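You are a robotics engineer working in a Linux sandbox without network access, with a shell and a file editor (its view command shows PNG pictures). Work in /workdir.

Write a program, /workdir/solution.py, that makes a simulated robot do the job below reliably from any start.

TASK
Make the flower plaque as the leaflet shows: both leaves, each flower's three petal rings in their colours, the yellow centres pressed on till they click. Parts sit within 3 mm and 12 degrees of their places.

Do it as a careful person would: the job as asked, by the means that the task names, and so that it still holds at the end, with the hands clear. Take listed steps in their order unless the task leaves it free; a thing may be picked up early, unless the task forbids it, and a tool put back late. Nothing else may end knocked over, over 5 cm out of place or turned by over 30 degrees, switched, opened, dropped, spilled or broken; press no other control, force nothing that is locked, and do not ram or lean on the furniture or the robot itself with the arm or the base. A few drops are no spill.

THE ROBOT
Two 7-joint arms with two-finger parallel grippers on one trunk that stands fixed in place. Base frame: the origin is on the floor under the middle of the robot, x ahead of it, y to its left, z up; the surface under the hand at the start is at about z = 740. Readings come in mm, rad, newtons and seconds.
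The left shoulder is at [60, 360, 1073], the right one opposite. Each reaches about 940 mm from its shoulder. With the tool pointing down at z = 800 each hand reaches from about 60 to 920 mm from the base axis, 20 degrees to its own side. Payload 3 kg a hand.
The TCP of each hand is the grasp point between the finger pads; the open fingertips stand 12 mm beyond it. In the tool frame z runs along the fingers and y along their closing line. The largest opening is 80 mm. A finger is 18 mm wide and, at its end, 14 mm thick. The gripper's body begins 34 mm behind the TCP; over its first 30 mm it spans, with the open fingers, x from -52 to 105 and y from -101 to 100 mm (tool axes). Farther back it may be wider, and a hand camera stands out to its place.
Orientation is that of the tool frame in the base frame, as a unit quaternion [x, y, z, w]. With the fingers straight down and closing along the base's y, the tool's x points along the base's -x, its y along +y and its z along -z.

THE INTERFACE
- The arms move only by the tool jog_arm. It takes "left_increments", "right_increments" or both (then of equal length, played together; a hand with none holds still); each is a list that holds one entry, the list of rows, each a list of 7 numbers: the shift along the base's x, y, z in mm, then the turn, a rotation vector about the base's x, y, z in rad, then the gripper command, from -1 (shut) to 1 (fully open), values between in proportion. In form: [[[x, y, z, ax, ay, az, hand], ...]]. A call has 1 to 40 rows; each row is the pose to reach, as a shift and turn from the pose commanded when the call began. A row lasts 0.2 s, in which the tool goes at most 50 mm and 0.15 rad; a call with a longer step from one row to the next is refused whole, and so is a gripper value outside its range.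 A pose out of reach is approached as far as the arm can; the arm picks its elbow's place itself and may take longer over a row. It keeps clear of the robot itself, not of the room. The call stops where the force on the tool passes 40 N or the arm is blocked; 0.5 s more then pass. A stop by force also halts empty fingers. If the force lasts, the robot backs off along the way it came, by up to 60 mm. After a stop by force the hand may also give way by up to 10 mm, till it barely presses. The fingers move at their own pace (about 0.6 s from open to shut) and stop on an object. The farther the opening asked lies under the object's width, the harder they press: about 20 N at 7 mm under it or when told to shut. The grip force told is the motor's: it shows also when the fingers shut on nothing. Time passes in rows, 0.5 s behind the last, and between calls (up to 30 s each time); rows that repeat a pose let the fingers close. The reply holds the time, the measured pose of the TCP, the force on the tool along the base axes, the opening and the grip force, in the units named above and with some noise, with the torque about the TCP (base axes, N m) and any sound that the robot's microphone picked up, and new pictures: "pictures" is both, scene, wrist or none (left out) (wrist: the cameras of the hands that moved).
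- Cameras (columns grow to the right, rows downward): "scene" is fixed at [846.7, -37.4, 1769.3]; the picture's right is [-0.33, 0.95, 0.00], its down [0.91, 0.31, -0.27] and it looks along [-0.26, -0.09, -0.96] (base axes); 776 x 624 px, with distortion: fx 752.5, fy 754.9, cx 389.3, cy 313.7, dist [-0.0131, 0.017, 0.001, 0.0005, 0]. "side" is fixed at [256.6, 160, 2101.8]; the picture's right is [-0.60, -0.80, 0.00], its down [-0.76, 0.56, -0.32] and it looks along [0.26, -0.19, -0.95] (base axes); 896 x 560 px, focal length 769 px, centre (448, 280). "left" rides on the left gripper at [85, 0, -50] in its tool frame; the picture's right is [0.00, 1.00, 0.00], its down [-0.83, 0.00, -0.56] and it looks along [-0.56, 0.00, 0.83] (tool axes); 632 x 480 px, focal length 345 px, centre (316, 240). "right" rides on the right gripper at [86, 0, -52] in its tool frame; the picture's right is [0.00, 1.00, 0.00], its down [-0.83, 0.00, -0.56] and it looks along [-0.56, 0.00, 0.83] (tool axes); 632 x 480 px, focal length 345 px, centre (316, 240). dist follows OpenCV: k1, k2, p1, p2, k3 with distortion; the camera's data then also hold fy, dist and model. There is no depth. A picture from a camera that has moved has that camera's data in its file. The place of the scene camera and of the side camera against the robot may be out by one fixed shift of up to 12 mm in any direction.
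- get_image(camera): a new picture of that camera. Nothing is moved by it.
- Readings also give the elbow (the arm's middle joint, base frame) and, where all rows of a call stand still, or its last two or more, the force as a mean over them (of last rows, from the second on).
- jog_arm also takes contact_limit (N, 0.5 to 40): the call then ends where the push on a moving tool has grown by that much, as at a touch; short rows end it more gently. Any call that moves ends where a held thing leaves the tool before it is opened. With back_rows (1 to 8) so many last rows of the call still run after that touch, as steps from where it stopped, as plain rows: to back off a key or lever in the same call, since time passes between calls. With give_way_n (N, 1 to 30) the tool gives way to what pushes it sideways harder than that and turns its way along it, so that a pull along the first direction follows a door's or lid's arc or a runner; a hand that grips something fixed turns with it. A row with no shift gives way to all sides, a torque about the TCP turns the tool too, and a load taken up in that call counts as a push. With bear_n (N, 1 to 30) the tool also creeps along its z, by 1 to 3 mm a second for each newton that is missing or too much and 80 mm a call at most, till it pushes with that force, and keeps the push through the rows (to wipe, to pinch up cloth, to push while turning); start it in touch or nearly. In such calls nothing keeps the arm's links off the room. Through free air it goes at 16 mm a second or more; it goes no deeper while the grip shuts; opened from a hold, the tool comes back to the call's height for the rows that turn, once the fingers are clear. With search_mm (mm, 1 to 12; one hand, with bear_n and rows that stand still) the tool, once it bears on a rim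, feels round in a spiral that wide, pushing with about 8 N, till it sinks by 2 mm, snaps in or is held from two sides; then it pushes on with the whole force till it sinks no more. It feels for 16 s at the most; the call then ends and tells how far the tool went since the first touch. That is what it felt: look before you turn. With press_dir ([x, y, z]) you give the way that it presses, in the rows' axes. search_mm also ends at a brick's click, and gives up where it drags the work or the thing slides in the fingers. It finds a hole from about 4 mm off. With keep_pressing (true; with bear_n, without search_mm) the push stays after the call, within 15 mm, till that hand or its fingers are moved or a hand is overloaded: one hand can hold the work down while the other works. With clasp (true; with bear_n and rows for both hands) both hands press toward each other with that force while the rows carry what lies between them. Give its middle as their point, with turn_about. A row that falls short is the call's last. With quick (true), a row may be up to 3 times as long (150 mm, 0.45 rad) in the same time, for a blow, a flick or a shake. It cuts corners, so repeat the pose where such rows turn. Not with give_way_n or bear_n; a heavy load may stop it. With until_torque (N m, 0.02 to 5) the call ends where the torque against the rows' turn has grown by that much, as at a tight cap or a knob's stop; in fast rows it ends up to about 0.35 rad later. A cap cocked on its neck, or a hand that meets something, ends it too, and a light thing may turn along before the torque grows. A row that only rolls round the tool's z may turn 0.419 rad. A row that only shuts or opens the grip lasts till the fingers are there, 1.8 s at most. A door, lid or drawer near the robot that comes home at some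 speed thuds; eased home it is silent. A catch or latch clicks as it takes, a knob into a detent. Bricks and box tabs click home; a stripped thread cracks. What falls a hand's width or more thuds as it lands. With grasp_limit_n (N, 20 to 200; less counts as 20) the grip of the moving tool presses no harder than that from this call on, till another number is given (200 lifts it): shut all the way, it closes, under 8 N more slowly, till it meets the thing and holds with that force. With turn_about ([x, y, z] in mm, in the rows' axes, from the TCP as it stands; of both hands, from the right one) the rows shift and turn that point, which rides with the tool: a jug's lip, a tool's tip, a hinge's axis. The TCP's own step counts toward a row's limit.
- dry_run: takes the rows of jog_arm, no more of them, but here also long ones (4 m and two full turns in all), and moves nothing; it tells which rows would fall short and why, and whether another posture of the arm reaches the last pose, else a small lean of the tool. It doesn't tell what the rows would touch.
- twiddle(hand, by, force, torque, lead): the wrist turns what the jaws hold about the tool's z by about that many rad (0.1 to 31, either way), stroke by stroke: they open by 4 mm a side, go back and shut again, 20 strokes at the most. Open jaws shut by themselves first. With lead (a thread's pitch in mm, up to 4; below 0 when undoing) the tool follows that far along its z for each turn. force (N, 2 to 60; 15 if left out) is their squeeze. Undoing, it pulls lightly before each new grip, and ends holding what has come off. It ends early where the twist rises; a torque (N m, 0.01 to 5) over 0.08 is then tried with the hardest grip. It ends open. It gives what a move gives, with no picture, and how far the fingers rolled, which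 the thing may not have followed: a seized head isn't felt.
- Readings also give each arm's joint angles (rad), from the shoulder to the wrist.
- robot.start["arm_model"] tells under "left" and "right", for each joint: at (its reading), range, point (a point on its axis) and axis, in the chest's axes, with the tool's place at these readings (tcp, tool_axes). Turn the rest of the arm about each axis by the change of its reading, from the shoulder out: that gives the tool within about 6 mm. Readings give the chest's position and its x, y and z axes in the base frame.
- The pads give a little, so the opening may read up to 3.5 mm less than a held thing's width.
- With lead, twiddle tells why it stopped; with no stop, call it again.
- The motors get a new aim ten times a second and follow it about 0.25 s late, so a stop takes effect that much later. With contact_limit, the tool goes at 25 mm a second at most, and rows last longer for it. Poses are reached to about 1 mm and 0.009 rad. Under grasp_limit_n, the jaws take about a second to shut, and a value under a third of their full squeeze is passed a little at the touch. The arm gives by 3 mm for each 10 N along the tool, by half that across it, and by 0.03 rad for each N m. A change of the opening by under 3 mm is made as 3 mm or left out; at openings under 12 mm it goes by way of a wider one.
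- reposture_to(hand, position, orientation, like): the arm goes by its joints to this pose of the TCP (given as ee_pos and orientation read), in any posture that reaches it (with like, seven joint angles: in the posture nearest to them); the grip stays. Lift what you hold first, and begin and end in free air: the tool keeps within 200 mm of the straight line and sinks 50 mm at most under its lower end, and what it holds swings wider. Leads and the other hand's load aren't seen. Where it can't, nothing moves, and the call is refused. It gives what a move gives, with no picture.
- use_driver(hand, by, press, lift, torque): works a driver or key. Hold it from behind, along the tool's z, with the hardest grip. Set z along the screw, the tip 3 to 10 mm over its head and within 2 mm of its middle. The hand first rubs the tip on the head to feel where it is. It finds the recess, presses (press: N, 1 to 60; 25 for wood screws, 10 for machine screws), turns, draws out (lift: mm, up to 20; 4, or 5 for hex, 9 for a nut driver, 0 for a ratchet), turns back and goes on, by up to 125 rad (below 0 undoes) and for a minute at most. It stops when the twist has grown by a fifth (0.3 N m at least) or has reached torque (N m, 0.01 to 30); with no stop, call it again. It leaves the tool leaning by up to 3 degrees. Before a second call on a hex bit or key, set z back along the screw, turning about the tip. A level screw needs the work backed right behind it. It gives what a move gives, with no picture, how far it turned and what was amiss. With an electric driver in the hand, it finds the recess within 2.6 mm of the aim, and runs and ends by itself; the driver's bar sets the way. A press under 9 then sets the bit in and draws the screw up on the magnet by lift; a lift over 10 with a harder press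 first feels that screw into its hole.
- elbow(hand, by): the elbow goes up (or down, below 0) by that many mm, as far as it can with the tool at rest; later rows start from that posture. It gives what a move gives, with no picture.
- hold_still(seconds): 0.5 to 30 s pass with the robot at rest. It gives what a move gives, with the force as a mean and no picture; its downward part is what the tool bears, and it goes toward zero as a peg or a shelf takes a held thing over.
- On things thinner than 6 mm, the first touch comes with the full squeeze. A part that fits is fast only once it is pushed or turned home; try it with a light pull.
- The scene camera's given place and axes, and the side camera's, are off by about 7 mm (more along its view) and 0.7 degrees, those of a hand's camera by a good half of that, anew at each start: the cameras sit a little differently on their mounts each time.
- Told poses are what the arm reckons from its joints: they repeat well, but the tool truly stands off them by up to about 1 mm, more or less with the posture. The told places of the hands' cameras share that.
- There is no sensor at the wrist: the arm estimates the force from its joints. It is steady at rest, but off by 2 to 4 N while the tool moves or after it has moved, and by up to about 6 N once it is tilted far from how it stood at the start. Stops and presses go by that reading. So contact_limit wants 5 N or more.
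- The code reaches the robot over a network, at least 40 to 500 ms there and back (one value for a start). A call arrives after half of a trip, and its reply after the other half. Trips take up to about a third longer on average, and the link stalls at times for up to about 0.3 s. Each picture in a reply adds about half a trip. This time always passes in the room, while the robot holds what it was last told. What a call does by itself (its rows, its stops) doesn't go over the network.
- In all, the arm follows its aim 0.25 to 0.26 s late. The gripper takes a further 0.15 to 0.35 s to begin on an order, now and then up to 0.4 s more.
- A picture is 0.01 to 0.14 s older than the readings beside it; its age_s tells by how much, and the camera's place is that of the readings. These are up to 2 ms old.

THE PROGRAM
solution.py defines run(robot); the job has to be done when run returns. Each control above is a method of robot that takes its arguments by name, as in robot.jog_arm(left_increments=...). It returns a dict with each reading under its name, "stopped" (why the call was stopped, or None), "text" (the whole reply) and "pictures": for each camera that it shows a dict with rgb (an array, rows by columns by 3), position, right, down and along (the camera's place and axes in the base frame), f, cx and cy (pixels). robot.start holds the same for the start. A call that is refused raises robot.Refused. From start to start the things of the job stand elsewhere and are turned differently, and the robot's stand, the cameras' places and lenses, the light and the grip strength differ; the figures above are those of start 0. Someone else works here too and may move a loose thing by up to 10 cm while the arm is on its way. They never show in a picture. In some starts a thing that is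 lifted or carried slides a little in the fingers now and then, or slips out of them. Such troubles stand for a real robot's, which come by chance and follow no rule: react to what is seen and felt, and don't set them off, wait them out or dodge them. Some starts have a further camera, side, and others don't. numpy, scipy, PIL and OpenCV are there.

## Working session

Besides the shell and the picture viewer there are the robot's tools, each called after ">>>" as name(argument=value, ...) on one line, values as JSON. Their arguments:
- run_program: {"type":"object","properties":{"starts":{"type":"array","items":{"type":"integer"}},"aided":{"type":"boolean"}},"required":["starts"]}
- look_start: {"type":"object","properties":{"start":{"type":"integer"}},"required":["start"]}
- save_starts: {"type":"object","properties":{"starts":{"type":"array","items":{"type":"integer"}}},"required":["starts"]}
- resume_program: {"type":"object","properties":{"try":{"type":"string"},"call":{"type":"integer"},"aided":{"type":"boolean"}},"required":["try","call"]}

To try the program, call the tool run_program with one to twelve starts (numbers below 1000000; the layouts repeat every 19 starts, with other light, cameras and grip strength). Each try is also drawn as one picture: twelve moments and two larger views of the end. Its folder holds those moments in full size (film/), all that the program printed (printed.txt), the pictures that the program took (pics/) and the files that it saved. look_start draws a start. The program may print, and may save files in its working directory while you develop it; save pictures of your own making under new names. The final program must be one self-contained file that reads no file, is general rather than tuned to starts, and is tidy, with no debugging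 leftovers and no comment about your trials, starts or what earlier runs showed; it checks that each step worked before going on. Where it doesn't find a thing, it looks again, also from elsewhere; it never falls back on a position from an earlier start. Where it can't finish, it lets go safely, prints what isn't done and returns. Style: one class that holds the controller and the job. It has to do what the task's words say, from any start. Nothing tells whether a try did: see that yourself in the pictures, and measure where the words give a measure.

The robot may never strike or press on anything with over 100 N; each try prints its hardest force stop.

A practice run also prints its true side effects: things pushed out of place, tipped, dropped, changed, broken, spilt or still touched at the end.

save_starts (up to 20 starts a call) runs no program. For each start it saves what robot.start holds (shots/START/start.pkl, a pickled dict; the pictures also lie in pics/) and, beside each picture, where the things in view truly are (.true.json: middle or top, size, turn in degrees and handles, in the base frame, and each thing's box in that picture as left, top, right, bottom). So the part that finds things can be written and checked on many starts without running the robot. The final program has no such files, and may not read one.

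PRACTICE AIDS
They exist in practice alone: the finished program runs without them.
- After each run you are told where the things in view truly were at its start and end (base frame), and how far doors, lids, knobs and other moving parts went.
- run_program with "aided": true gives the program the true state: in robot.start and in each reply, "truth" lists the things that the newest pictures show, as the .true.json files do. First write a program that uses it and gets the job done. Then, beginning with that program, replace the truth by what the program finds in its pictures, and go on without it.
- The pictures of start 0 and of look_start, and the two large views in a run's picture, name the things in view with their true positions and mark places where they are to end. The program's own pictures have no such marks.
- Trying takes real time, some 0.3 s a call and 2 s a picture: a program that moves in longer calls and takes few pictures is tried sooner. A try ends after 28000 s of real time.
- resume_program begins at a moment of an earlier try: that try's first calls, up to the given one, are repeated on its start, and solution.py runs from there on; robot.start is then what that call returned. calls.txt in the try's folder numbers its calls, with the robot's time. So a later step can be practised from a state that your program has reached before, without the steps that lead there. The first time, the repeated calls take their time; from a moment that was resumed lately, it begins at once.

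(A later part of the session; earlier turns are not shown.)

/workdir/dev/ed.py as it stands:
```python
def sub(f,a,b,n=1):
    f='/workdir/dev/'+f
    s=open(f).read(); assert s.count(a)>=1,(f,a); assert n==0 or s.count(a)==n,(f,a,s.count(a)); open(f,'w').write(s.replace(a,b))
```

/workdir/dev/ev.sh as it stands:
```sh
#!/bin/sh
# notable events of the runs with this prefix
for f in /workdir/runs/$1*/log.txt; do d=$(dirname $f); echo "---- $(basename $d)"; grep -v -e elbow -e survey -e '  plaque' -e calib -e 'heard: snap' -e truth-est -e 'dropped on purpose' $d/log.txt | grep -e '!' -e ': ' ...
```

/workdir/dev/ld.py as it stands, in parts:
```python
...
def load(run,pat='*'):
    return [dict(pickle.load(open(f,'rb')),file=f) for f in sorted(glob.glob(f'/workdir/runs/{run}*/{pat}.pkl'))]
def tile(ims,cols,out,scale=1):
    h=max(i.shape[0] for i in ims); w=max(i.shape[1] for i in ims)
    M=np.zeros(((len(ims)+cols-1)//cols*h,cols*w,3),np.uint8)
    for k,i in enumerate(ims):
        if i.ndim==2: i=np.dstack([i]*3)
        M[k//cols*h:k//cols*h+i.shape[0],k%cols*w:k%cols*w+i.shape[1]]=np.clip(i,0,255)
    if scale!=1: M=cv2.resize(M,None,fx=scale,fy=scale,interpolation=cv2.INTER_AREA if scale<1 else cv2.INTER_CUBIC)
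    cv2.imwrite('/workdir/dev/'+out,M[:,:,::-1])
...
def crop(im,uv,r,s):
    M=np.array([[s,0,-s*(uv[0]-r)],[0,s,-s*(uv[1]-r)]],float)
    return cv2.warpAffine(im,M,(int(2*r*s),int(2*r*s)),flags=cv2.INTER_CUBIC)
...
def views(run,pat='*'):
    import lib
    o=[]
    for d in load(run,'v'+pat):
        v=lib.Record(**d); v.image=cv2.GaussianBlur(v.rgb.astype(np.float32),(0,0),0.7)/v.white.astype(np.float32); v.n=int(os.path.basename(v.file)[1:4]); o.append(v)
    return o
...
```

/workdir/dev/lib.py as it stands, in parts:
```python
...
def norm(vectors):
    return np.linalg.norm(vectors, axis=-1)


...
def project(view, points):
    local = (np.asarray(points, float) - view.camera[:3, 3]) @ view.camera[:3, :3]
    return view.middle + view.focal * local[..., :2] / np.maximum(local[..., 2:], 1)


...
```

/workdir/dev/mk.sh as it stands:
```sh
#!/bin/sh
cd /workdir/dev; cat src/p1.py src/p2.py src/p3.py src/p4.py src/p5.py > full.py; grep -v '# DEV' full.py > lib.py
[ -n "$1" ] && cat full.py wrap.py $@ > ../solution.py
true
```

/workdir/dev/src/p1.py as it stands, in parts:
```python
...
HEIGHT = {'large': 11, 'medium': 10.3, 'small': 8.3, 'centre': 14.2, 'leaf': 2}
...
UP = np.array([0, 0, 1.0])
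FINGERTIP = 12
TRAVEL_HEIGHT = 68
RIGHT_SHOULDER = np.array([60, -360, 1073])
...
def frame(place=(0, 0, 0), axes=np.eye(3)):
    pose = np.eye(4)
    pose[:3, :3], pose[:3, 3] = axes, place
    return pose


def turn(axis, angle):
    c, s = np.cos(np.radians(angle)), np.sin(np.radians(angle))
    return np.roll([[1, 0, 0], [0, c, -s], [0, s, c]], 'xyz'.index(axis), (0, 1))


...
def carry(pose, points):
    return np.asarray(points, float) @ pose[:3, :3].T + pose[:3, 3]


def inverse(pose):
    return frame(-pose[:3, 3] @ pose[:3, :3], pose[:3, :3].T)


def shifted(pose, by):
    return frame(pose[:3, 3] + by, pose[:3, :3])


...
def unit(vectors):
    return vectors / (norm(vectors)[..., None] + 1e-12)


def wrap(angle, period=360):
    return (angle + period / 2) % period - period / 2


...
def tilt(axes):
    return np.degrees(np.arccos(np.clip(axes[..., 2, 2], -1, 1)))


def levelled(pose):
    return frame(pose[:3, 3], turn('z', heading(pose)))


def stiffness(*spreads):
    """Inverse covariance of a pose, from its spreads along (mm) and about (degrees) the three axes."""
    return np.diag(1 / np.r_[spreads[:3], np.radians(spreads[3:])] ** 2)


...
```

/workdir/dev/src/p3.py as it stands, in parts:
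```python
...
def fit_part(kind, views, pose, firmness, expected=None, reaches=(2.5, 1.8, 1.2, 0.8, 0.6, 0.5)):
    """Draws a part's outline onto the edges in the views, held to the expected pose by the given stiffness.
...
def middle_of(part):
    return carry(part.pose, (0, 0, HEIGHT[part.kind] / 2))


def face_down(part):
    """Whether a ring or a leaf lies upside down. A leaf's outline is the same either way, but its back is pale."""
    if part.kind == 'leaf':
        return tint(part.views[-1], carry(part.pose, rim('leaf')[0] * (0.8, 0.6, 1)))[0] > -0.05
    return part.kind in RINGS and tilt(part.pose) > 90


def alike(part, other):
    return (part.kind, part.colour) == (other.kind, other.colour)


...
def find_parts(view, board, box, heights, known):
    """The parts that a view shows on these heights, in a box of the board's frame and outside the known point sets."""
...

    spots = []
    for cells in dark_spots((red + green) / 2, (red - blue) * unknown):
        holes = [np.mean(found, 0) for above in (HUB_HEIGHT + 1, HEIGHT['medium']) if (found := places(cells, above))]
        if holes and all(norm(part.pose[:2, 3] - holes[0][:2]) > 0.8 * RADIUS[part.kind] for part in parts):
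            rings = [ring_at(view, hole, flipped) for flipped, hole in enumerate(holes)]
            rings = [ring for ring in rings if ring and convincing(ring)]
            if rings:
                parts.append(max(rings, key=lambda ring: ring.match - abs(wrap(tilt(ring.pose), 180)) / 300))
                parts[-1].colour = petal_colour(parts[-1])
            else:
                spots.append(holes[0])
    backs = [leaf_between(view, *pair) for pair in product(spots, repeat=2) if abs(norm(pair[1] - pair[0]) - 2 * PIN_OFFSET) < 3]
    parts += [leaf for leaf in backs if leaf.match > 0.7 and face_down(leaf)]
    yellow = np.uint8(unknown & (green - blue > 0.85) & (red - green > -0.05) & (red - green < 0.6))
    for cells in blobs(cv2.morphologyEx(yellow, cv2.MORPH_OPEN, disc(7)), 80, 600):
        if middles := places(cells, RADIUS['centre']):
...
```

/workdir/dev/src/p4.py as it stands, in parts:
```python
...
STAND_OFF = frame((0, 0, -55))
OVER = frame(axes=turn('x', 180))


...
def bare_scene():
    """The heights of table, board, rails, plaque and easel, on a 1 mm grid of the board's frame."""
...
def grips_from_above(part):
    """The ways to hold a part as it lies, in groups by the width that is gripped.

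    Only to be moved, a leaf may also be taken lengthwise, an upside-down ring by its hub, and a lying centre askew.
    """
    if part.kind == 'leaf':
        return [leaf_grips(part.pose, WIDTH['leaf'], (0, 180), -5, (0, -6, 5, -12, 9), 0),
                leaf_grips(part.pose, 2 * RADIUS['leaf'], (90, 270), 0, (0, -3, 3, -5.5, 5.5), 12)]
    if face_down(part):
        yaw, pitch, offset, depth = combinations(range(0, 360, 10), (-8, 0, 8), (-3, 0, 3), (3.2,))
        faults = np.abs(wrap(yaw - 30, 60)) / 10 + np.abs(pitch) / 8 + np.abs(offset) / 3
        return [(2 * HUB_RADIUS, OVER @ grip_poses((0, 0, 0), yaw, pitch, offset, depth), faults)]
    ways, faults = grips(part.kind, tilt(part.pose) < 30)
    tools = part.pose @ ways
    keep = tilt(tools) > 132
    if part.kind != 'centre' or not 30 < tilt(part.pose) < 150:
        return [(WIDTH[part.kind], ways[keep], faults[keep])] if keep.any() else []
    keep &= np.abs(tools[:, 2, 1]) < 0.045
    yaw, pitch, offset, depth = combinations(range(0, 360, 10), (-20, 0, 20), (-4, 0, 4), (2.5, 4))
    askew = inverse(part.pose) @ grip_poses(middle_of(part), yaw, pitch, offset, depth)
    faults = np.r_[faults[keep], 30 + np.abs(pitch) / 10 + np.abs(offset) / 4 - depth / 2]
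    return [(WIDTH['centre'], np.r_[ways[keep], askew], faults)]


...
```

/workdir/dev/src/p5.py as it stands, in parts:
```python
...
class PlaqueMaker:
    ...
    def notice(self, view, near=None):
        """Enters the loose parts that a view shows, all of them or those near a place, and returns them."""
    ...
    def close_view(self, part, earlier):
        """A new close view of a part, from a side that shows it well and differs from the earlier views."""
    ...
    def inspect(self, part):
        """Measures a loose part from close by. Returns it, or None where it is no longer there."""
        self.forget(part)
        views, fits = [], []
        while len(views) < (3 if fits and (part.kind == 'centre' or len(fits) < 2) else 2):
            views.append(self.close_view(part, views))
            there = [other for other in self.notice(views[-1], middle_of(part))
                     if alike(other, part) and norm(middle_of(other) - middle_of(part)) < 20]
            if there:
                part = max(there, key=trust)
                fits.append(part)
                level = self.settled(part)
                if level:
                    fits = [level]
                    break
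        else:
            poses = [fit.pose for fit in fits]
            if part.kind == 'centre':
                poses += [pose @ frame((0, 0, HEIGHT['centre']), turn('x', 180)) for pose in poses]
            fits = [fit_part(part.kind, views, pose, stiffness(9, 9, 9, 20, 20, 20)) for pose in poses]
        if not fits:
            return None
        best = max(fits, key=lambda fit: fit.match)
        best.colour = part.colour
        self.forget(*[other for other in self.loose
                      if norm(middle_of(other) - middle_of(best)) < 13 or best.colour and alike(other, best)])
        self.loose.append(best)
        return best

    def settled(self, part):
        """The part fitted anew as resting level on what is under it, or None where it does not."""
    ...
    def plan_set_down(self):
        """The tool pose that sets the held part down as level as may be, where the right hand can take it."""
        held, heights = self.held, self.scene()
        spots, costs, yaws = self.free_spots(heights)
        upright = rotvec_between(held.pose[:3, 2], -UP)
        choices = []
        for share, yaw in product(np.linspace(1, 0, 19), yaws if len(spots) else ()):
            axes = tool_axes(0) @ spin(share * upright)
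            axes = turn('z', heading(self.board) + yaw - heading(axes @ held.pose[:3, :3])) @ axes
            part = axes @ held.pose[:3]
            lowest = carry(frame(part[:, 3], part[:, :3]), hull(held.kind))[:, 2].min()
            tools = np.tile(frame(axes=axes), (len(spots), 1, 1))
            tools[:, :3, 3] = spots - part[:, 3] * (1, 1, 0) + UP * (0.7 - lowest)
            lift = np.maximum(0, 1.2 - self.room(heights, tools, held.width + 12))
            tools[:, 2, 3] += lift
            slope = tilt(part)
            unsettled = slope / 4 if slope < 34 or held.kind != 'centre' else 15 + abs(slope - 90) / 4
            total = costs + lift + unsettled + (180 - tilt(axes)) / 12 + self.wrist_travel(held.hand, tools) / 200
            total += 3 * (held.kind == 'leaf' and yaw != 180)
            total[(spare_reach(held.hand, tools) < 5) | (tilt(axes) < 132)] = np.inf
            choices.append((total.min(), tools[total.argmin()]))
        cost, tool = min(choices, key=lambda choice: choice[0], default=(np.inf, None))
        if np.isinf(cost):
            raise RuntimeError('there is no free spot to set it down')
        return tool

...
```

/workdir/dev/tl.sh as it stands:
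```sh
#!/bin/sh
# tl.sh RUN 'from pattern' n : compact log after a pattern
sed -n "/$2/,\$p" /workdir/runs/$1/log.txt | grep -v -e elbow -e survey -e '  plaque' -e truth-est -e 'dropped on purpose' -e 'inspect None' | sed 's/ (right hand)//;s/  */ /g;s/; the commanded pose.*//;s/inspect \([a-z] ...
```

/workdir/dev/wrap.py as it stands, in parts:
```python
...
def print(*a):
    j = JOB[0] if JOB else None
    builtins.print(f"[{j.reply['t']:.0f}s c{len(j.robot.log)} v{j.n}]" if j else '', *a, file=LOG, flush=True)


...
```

```bash
cd /workdir/dev; ./ev.sh 016 40 "-e ==" | cut -c1-125
```

```text
---- 016_start0
[108s c26 v20] == flip leaf 1
[161s c41 v22] ! turned over right 63.2 in 28
[161s c41 v22] set down at [603.65 140.23 751.89] tilt 0 lean 0
[181s c47 v22] == leaf 1
[234s c64 v24] ! turned over right 63.2 in 29
[234s c64 v24] set down at [603.65 140.23 751.89] tilt 0 lean 0
[292s c84 v28] == leaf 2
[326s c98 v32] == flip the large pink ring
[370s c112 v34] ! turned over right 14.4 in 28
[370s c112 v34] set down at [603.65 140.23 748.79] tilt 0 lean 0
[383s c117 v34] == the large pink ring
[432s c133 v37] ! turned over left 51.2 in 28
[432s c133 v37] set down at [603.65 140.23 748.79] tilt 0 lean 0
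[475s c150 v41] == flip the medium cream ring
[528s c167 v44] ! turned over right 14.4 in 30
[528s c167 v44] set down at [583.61 120.28 748.79] tilt 0 lean 0
[542s c172 v44] == the medium cream ring
[588s c187 v47] ! turned over left 40.0 in 28
[588s c187 v47] set down at [583.61 120.28 748.79] tilt 0 lean 0
[631s c204 v51] == flip the small purple ring
[683s c219 v54] ! turned over right 14.4 in 26
[683s c219 v54] set down at [593.61 120.25 748.79] tilt 0 lean 0
[697s c224 v54] == the small purple ring
[704s c226 v56] ! no grasp [-251.54 -69.49 -12.33]
[716s c230 v56] ! dragged by [ 3.58 -15.69 0. ]
[730s c234 v59] the small purple ring: it is no longer where it was
[780s c250 v62] the small purple ring: it is not between the fingers
[780s c250 v62] set down at [593.61 120.25 765.64] tilt 140 lean 40
[810s c259 v65] the small purple ring: it is no longer where it was
[820s c262 v67] ! no grasp [-251.18 -70.94 -12.62]
[830s c266 v67] ! dragged by [ 2.93 -15.14 0. ]
[841s c269 v70] the small purple ring: it is no longer where it was
[855s c273 v73] the small purple ring: it is no longer where it was
[870s c277 v76] the small purple ring: it is no longer where it was
[882s c281 v78] ! no grasp [-243.02 -71. -12.77]
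[895s c285 v78] ! dragged by [ 2.61 -15.78 0. ]
[905s c288 v81] the small purple ring: it is no longer where it was
[918s c292 v84] the small purple ring: it is no longer where it was
[929s c295 v86] ! no grasp [-225.22 -64.88 -13.29]
[940s c299 v86] ! dragged by [14.13 8.04 0. ]
---- 016_start3
[107s c27 v20] == flip leaf 1
[130s c35 v22] ! row 9: the held thing left the tool ['heard: thud'] [752.9, -166.3, 905.2] [-0.8, -0.3, 0.5] 24.1
[133s c35 v22] flip failed: the right arm was stopped on its way: stopped in row 9: the held thing left the tool
[138s c38 v22] == leaf 1
[170s c48 v27] set down at [ 767.55 -185.95 757.64] tilt 4 lean 10
[213s c66 v31] == leaf 2
[244s c79 v35] == flip the large purple ring
[288s c94 v37] ! turned over right 14.4 in 27
[288s c94 v37] set down at [583.78 59.97 747.59] tilt 0 lean 0
[300s c99 v37] == the large purple ring
[357s c117 v40] ! turned over right 50.8 in 29
[357s c117 v40] set down at [583.78 59.97 747.59] tilt 0 lean 0
[410s c137 v44] == flip the medium pink ring
[452s c152 v46] ! turned over right 14.4 in 27
[452s c152 v46] set down at [583.73 49.97 747.59] tilt 0 lean 0
[464s c157 v46] == the medium pink ring
[523s c176 v49] ! turned over right 40.0 in 28
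[523s c176 v49] set down at [593.73 49.92 747.59] tilt 0 lean 0
[574s c196 v53] == flip the small cream ring
[620s c211 v56] ! turned over right 14.8 in 26
[620s c211 v56] set down at [593.73 49.92 747.59] tilt 0 lean 0
[633s c216 v56] == the small cream ring
[694s c235 v59] ! turned over right 31.0 in 31
[694s c235 v59] set down at [603.73 49.87 747.59] tilt 0 lean 0
---- 016_start8
[114s c29 v20] == flip leaf 1
[168s c44 v22] ! turned over right 62.9 in 29
[168s c44 v22] set down at [663.37 9.1 751.24] tilt 0 lean 0
[188s c50 v22] == leaf 1
[240s c67 v24] ! turned over right 62.9 in 28
[240s c67 v24] set down at [663.37 9.1 751.24] tilt 0 lean 0
[300s c88 v28] == leaf 2
[334s c102 v32] == flip the large cream ring
[378s c116 v34] ! turned over right 14.1 in 28
[378s c116 v34] set down at [663.34 -0.9 748.14] tilt 0 lean 0
[391s c121 v34] == the large cream ring
[449s c140 v37] ! turned over right 50.7 in 31
[449s c140 v37] set down at [663.37 9.1 748.14] tilt 0 lean 0
[502s c159 v41] == flip the medium purple ring
[548s c174 v43] ! turned over right 14.7 in 30
[548s c174 v43] set down at [653.34 -0.87 748.14] tilt 0 lean 0
[561s c179 v43] == the medium purple ring
[619s c198 v46] ! turned over right 40.0 in 31
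[619s c198 v46] set down at [653.37 9.13 748.14] tilt 0 lean 0
[671s c217 v50] == flip the small pink ring
[718s c233 v52] ! turned over right 14.7 in 29
[718s c233 v52] set down at [643.34 -0.84 748.14] tilt 0 lean 0
[731s c238 v52] == the small pink ring
[759s c248 v55] the small pink ring: it is not between the fingers
[823s c269 v60] ! turned over right 29.8 in 31
[823s c269 v60] set down at [643.34 -0.84 748.14] tilt 0 lean 0
```

View /workdir/runs/016_start3/film.png

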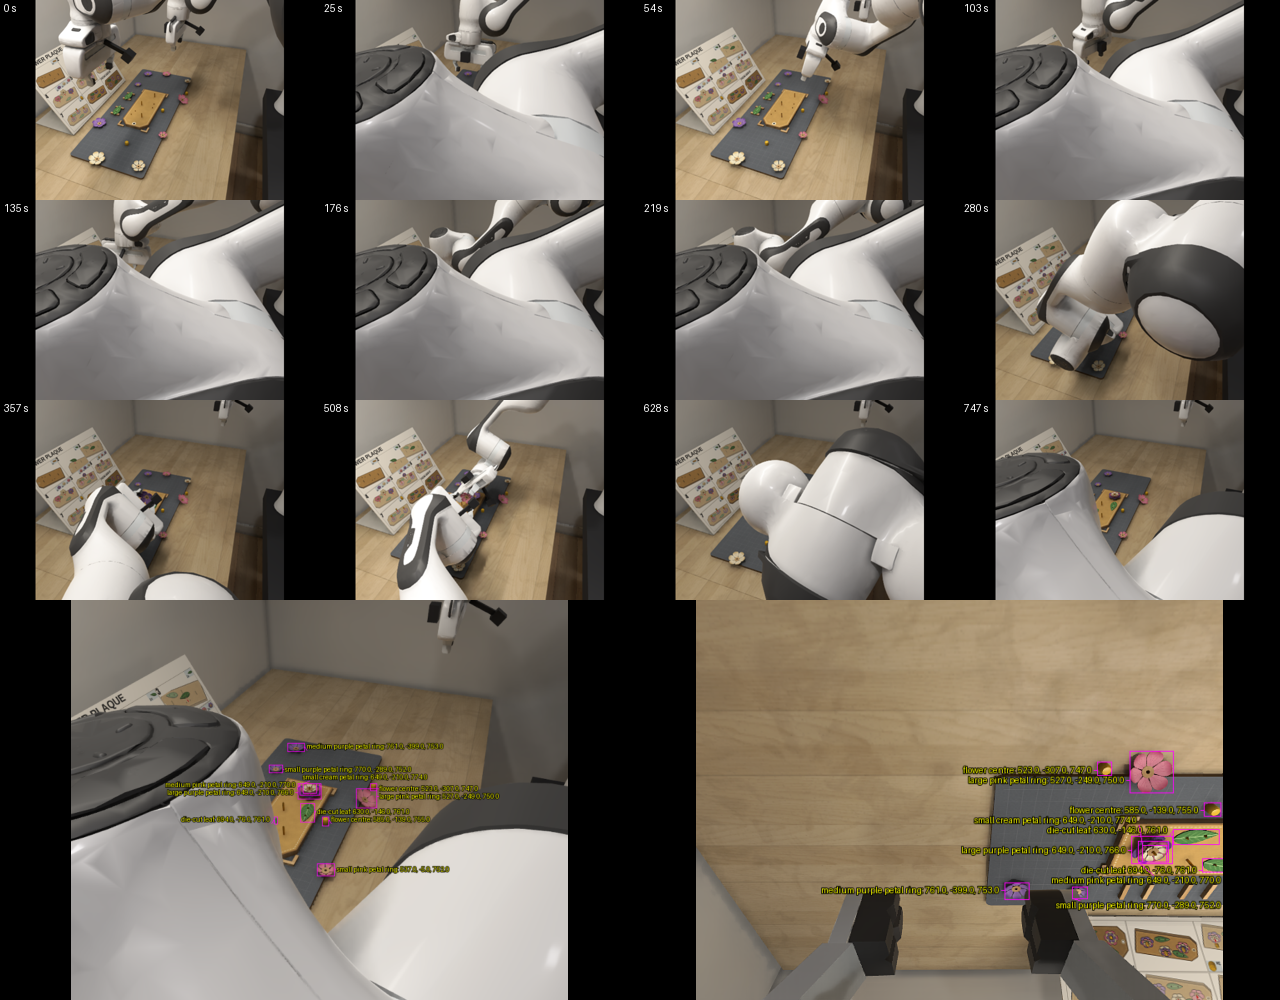

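```bash
cd /workdir/dev; ./tl.sh 016_start0 '== the small' 30 140; ./tl.sh 016_start8 '== the small' 14 140;  ./tl.sh 016_start3 '== the small' 8 140; cat > q.py <<'E'
from ld import *; import lib; from lib import *
ims=[]
for run,ns in (('016_start0',(55,56,57,58,59,60,61,62)),('016_start8',(53,54,55,56))):
  for n in ns:
    v=views(run,'%03d*'%n)[0]
    t=[t for t in v.truth if 'small' in t['name'] and t.get('tilt',0)>100]
    if not t: continue
    t=t[0]; P=np.array(t['centre']); uv=project(v,P); d=norm(P-v.camera[:3,3])
    im=crop(v.rgb,uv,30*345/d,300/(60*345/d)); cv2.putText(im,f'{v.n} {d:.0f}',(4,22),0,0.7,(255,255,0),2); ims.append(im); print(n,t['centre'],t['tilt'])
tile(ims,4,'a.png')
E
python3 q.py
```

```text
c224 v54] == the small purple ring
c226 v56] small [594.12 121.79 747.76] yaw -34.1 tilt 179.9 m 0.49 nv 2
c226 v56] ! no grasp [-251.54 -69.49 -12.33]
c228 v56] ! row 8 (left hand): contact []
c230 v56] ! dragged by [ 3.58 -15.69 0. ]
c233 v58] small [597.26 104.45 750.44] yaw 12.2 tilt 178.7 m 0.49 nv 2
c233 v58] grasp right cost 2.1 False room 3.0 jaws 32.0 lean 1 rel 180 wrist 35 spare 87
c234 v59] the small purple ring: it is no longer where it was
c237 v61] small [598.48 103.95 748.32] yaw 179.8 tilt 178.9 m 0.47 nv 2
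c237 v61] grasp right cost 7.4 False room 0.9 jaws 32.0 lean 1 rel 180 wrist -85 spare 77
c242 v62] picked 14.4 15.0
c250 v62] the small purple ring: it is not between the fingers
c250 v62] set down at [593.61 120.25 765.64] tilt 140 lean 40
c258 v64] small [591.59 122.79 750.33] yaw -41.4 tilt 178.8 m 0.46 nv 2
c258 v64] grasp right cost 2.8 False room 2.7 jaws 32.0 lean 1 rel 180 wrist 15 spare 77
c259 v65] the small purple ring: it is no longer where it was
c262 v67] small [592.67 121.44 747.48] yaw -18.0 tilt 179.7 m 0.48 nv 2
c262 v67] ! no grasp [-251.18 -70.94 -12.62]
c264 v67] ! row 8: contact []
c266 v67] ! dragged by [ 2.93 -15.14 0. ]
c268 v69] small [595. 110.13 749.39] yaw 60.8 tilt 179.3 m 0.49 nv 2
c268 v69] grasp right cost 4.6 False room 2.0 jaws 32.0 lean 1 rel 180 wrist 17 spare 86
c269 v70] the small purple ring: it is no longer where it was
c272 v72] small [592.71 112.52 749.16] yaw -115.1 tilt 178.4 m 0.49 nv 2
c272 v72] grasp right cost 5.6 False room 1.7 jaws 32.0 lean 2 rel 180 wrist -44 spare 92
c273 v73] the small purple ring: it is no longer where it was
c276 v75] small [590.19 111.15 748.3 ] yaw -136.1 tilt 178.8 m 0.46 nv 2
c276 v75] grasp right cost 7.8 False room 0.8 jaws 32.0 lean 1 rel 180 wrist 136 spare 26
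c277 v76] the small purple ring: it is no longer where it was
c281 v78] small [592.59 113.28 747.33] yaw 37.7 tilt 179.6 m 0.48 nv 2
c238 v52] == the small pink ring
c243 v54] small [643.08 -1.95 752.11] yaw -13.8 tilt 178.2 m 0.52 nv 2
c243 v54] grasp right cost 2.0 False room 4.7 jaws 32.0 lean 2 rel 180 wrist 82 spare 80
c248 v55] the small pink ring: it is not between the fingers
c255 v59] small [624.25 51.03 752.68] yaw -14.2 tilt 179.9 m 0.78 nv 2
c255 v59] grasp right cost 2.0 False room 6.2 jaws 32.0 lean 0 rel 180 wrist 86 spare 76
c260 v60] picked 14.1 33.7
c269 v60] ! turned over right 29.8 in 31
c269 v60] set down at [643.34 -0.84 748.14] tilt 0 lean 0
c277 v61] small [643.21 -2.16 751.58] yaw 48.4 tilt 0.0 m 0.92 nv 1
c277 v61] grasp right cost 0.1 True room 3.7 jaws 47 lean 0 rel 0 wrist -28 spare 114
c283 v62] picked 29.8 36.6
c284 v63] hold [ 0. 0.08 -0.02 0.06 -0. 0.1 ] m 0.90 [ 0.1 0.07 -0.11 0.13 0.05 0.13] m 0.91 29.8
c286 v63] left 3.3 gap 2.9 aim 0 0
c216 v56] == the small cream ring
c221 v58] small [592.66 48.27 751.94] yaw 35.7 tilt 179.6 m 0.77 nv 2
c221 v58] grasp right cost 2.2 False room 5.8 jaws 32.0 lean 0 rel 180 wrist -104 spare 58
c226 v59] picked 14.0 23.1
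c235 v59] ! turned over right 31.0 in 31
c235 v59] set down at [603.73 49.87 747.59] tilt 0 lean 0
c237 v59] ! row 10 (left hand): contact []
c243 v60] small [603.33 49.25 751.03] yaw 38.8 tilt 0.0 m 0.95 nv 1
55 [593.0, 119.0, 752.0] 180
56 [596.0, 104.0, 752.0] 180
57 [596.0, 104.0, 752.0] 180
58 [596.0, 104.0, 752.0] 180
59 [596.0, 104.0, 752.0] 180
60 [596.0, 104.0, 752.0] 180
61 [596.0, 104.0, 752.0] 180
62 [590.0, 123.0, 752.0] 180
53 [643.0, -1.0, 752.0] 180
54 [643.0, -1.0, 752.0] 180
55 [624.0, 52.0, 752.0] 180
56 [624.0, 52.0, 752.0] 180
```

View /workdir/dev/a.png

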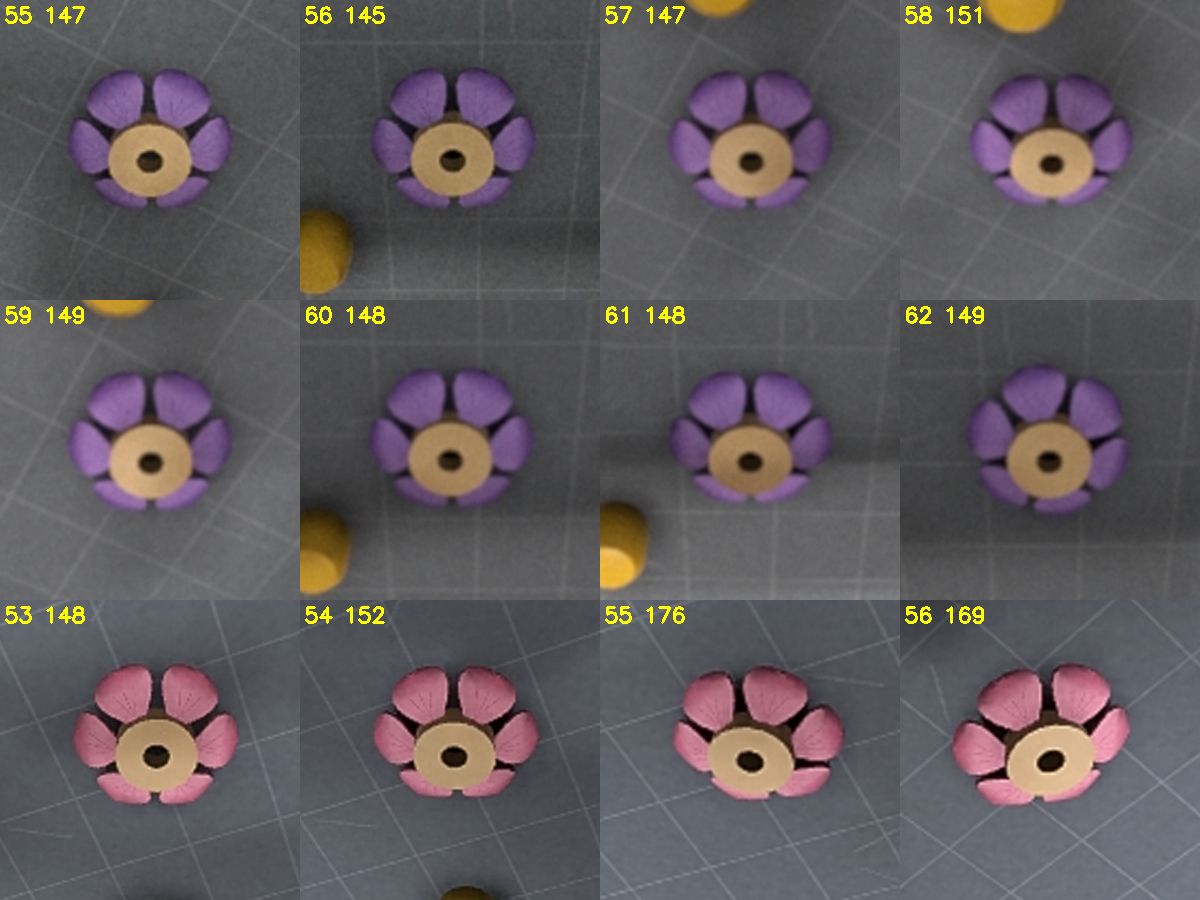

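```bash
cd /workdir/dev; cat > fix9.py <<'E'
from ed import sub
sub('src/p1.py','''def levelled(pose):''','''def out_of_level(axes):
    """The tilt from lying flat on either face."""
    return np.abs(wrap(tilt(axes), 180))


def levelled(pose):''')
sub('src/p3.py',"abs(wrap(tilt(ring.pose), 180)) / 300","out_of_level(ring.pose) / 300")
sub('src/p3.py','''def face_down(part):''','''def fit_jointly(sightings, views):
    """The part fitted to all views at once, beginning at its single sightings and where their lines of sight cross."""
    kind, middles = sightings[0].kind, [middle_of(each) for each in sightings]
    sights = [unit(middle - each.views[0].camera[:3, 3]) for middle, each in zip(middles, sightings)]
    across = [1.001 * np.eye(3) - np.outer(sight, sight) for sight in sights]
    crossing = np.linalg.solve(sum(across), sum(weight @ middle for weight, middle in zip(across, middles)))
    poses = [shifted(each.pose, share * (crossing - middle_of(each))) for each in sightings for share in (0, 1)]
    if kind == 'centre':
        poses += [pose @ shifted(OVER, UP * HEIGHT[kind]) for pose in poses]
    return max((fit_part(kind, views, pose, stiffness(9, 9, 9, 20, 20, 20)) for pose in poses), key=lambda fit: fit.match)


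def face_down(part):''')
sub('src/p4.py',"OVER = frame(axes=turn('x', 180))\n","")
sub('src/p1.py',"FINGERTIP = 12\n","OVER = np.diag([1.0, -1.0, -1.0, 1.0])\nFINGERTIP = 12\n")
s=open('src/p5.py').read()
a=s.index("        views, fits = [], []\n"); b=s.index("        best.colour = part.colour")
s=s[:a]+'''        views, sightings, best = [], [], None
        while not best and len(views) < (3 if sightings and (part.kind == 'centre' or len(sightings) < 2) else 2):
            views.append(self.close_view(part, views))
            there = [other for other in self.notice(views[-1], middle_of(part))
                     if alike(other, part) and norm(middle_of(other) - middle_of(part)) < 20]
            if there:
                part = max(there, key=trust)
                sightings.append(part)
                best = self.settled(part)
        if not sightings:
            return None
        best = best or fit_jointly(sightings, views)
'''+s[b:]
open('src/p5.py','w').write(s)
sub('src/p5.py',"            slope = tilt(part)\n","            slope = tilt(part) if held.kind == 'centre' else out_of_level(part)\n")
E
python3 fix9.py; ./mk.sh; cat > q.py <<'E'
from ld import *; import lib; from lib import *
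for run,nss in (('016_start0',[(54,55),(56,57),(59,60),(62,63),(65,66),(67,68)]),('016_start8',[(52,53)])):
  for ns in nss:
    vs=[views(run,'%03d*'%n)[0] for n in ns]
    t=[t for t in vs[0].truth if 'small' in t['name'] and t.get('tilt',0)>100][0]
    S=[]
    for v in vs:
        ps=[p for p in find_parts(v,v.board,(carry(inverse(v.board),t['centre'])[:2],(110,110)),bare_scene(),[]) if norm(middle_of(p)-t['centre'])<15]
        S+=ps[:1]
    b=fit_jointly(S,vs); print(ns,[(middle_of(p).round(1).tolist(),round(p.match,2)) for p in S],middle_of(b),round(b.match,2),t['centre'],v.board[2,3].round(1))
E
python3 q.py
```

```text
(54, 55) [([594.0, 121.6, 748.2], np.float64(0.77)), ([594.1, 116.7, 748.6], np.float64(0.76))] [592.739 119.141 752.868] 0.65 [593.0, 119.0, 752.0] 760.1
(56, 57) [([598.1, 104.4, 748.9], np.float64(0.77)), ([594.4, 106.4, 748.2], np.float64(0.72))] [595.916 104.325 752.419] 0.65 [596.0, 104.0, 752.0] 760.1
(59, 60) [([594.4, 106.7, 748.2], np.float64(0.73)), ([598.1, 104.0, 749.0], np.float64(0.73))] [595.842 104.16  752.704] 0.61 [596.0, 104.0, 752.0] 760.1
(62, 63) [([592.5, 122.8, 748.6], np.float64(0.76)), ([587.9, 124.5, 748.3], np.float64(0.75))] [590.171 122.709 752.727] 0.64 [590.0, 123.0, 752.0] 760.1
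(65, 66) [([589.7, 125.2, 748.5], np.float64(0.75)), ([592.1, 121.6, 748.5], np.float64(0.74))] [590.024 122.623 752.542] 0.61 [590.0, 123.0, 752.0] 760.1
(67, 68) [([595.4, 110.1, 748.7], np.float64(0.77)), ([591.8, 112.4, 748.6], np.float64(0.73))] [593.12  110.008 752.674] 0.64 [593.0, 110.0, 752.0] 760.1
(52, 53) [([644.0, 0.2, 749.2], np.float64(0.87)), ([641.8, -1.8, 749.6], np.float64(0.9))] [642.881  -1.095 752.115] 0.51 [643.0, -1.0, 752.0] 759.4
```

```bash
cd /workdir/dev; cat > q.py <<'E'
from ld import *
import re
for run in ('016_start0','016_start3','016_start8'):
    L=pickle.load(open(f'/workdir/runs/{run}/calls.pkl','rb'))
    for k,(n,kw,r) in enumerate(L):
        for h in 'left','right':
            if k and 28<L[k-1][2][h+'_opening']<36 and r[h+'_opening']<16 and r[h+'_ee_pos'][2]<800:
                p=L[k-1][2]; print(run,k,h,p[h+'_ee_pos'],p[h+'_ft_force'],'->',r[h+'_ee_pos'],r[h+'_ft_force'],r[h+'_opening'],r[h+'_gripper_force'],r['stopped'], '| then',L[k+1][2][h+'_opening'])
E
python3 q.py; grep -h calib /workdir/runs/016*/log.txt | grep right
```

```text
016_start0 123 left [604.0, 140.8, 768.7] [0.3, -0.2, -1.9] -> [604.0, 140.7, 769.2] [0.1, 0.4, -0.6] 14.4 14.7 None | then 14.4
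016_start0 177 left [583.7, 119.9, 768.9] [-0.4, -2.4, -1.8] -> [583.7, 119.9, 769.0] [-0.4, -2.6, -1.7] 15.2 15.1 None | then 15.2
016_start0 240 right [599.0, 103.9, 762.0] [0.2, 0.6, 2.2] -> [600.1, 104.0, 766.2] [0.4, -0.7, 10.4] 14.4 15.0 None | then 14.4
016_start0 304 right [607.6, 102.8, 765.5] [-0.3, 0.7, -0.9] -> [607.5, 103.1, 765.9] [-0.7, -0.1, 2.0] 14.4 16.3 None | then 14.4
016_start3 106 right [583.6, 59.2, 767.5] [-0.9, 0.8, 1.3] -> [584.0, 59.4, 768.8] [-0.9, 1.4, 3.2] 14.8 26.3 None | then 14.8
016_start3 166 right [582.2, 48.2, 766.9] [-1.2, 0.3, 1.0] -> [582.2, 48.4, 767.4] [-0.4, 0.3, 2.7] 14.8 27.9 None | then 14.8
016_start3 224 right [592.7, 48.1, 765.0] [-0.3, -0.2, 1.3] -> [592.9, 48.1, 766.3] [-0.4, -0.2, 3.0] 14.0 23.5 None | then 14.0
016_start8 129 right [662.3, -3.3, 767.4] [-1.0, 0.7, 1.7] -> [662.4, -3.3, 768.6] [-1.1, 1.1, 3.4] 14.6 36.0 None | then 14.6
016_start8 187 right [652.9, -2.6, 766.8] [0.2, 1.7, 1.5] -> [653.1, -2.6, 767.8] [-1.0, 1.1, 3.0] 14.1 34.3 None | then 14.1
016_start8 247 right [643.6, -3.0, 765.1] [-1.8, 0.6, 1.4] -> [643.7, -2.8, 765.3] [-1.7, 0.7, 0.7] 6.7 0.1 None | then 15.7
016_start8 258 right [624.1, 51.2, 765.4] [-1.8, 2.1, 2.4] -> [624.1, 51.3, 765.8] [-2.0, 2.0, 1.9] 14.1 33.9 None | then 14.1
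[34s c10 v8] calib right [ 88.32   0.43 -55.88] [0.99 0.99 1.01] [ 663.03 -129.91  760.09] -90.13267303514606
[34s c10 v8] calib right [ 78.5   -0.21 -44.6 ] [0.97 0.99 1.04] [ 662.83 -130.42  758.89] -90.28541219099147
[36s c10 v8] calib right [ 85.43   1.46 -57.49] [0.96 0.98 1.06] [ 662.81 -180.9   759.44] -90.1680652127921
```

```bash
cd /workdir/dev; python3 - <<'E'
from ed import sub
sub('src/p4.py',"(-3, 0, 3), (3.2,))","(-3, 0, 3), (4,))")
E
./mk.sh none.py; python3 -c "import lib"
cat > chk.py <<'E'
# chk.py PREFIX: judge the end state from the last truth of aided runs
from ld import *; import sys
E
```

```text
(no output)
```

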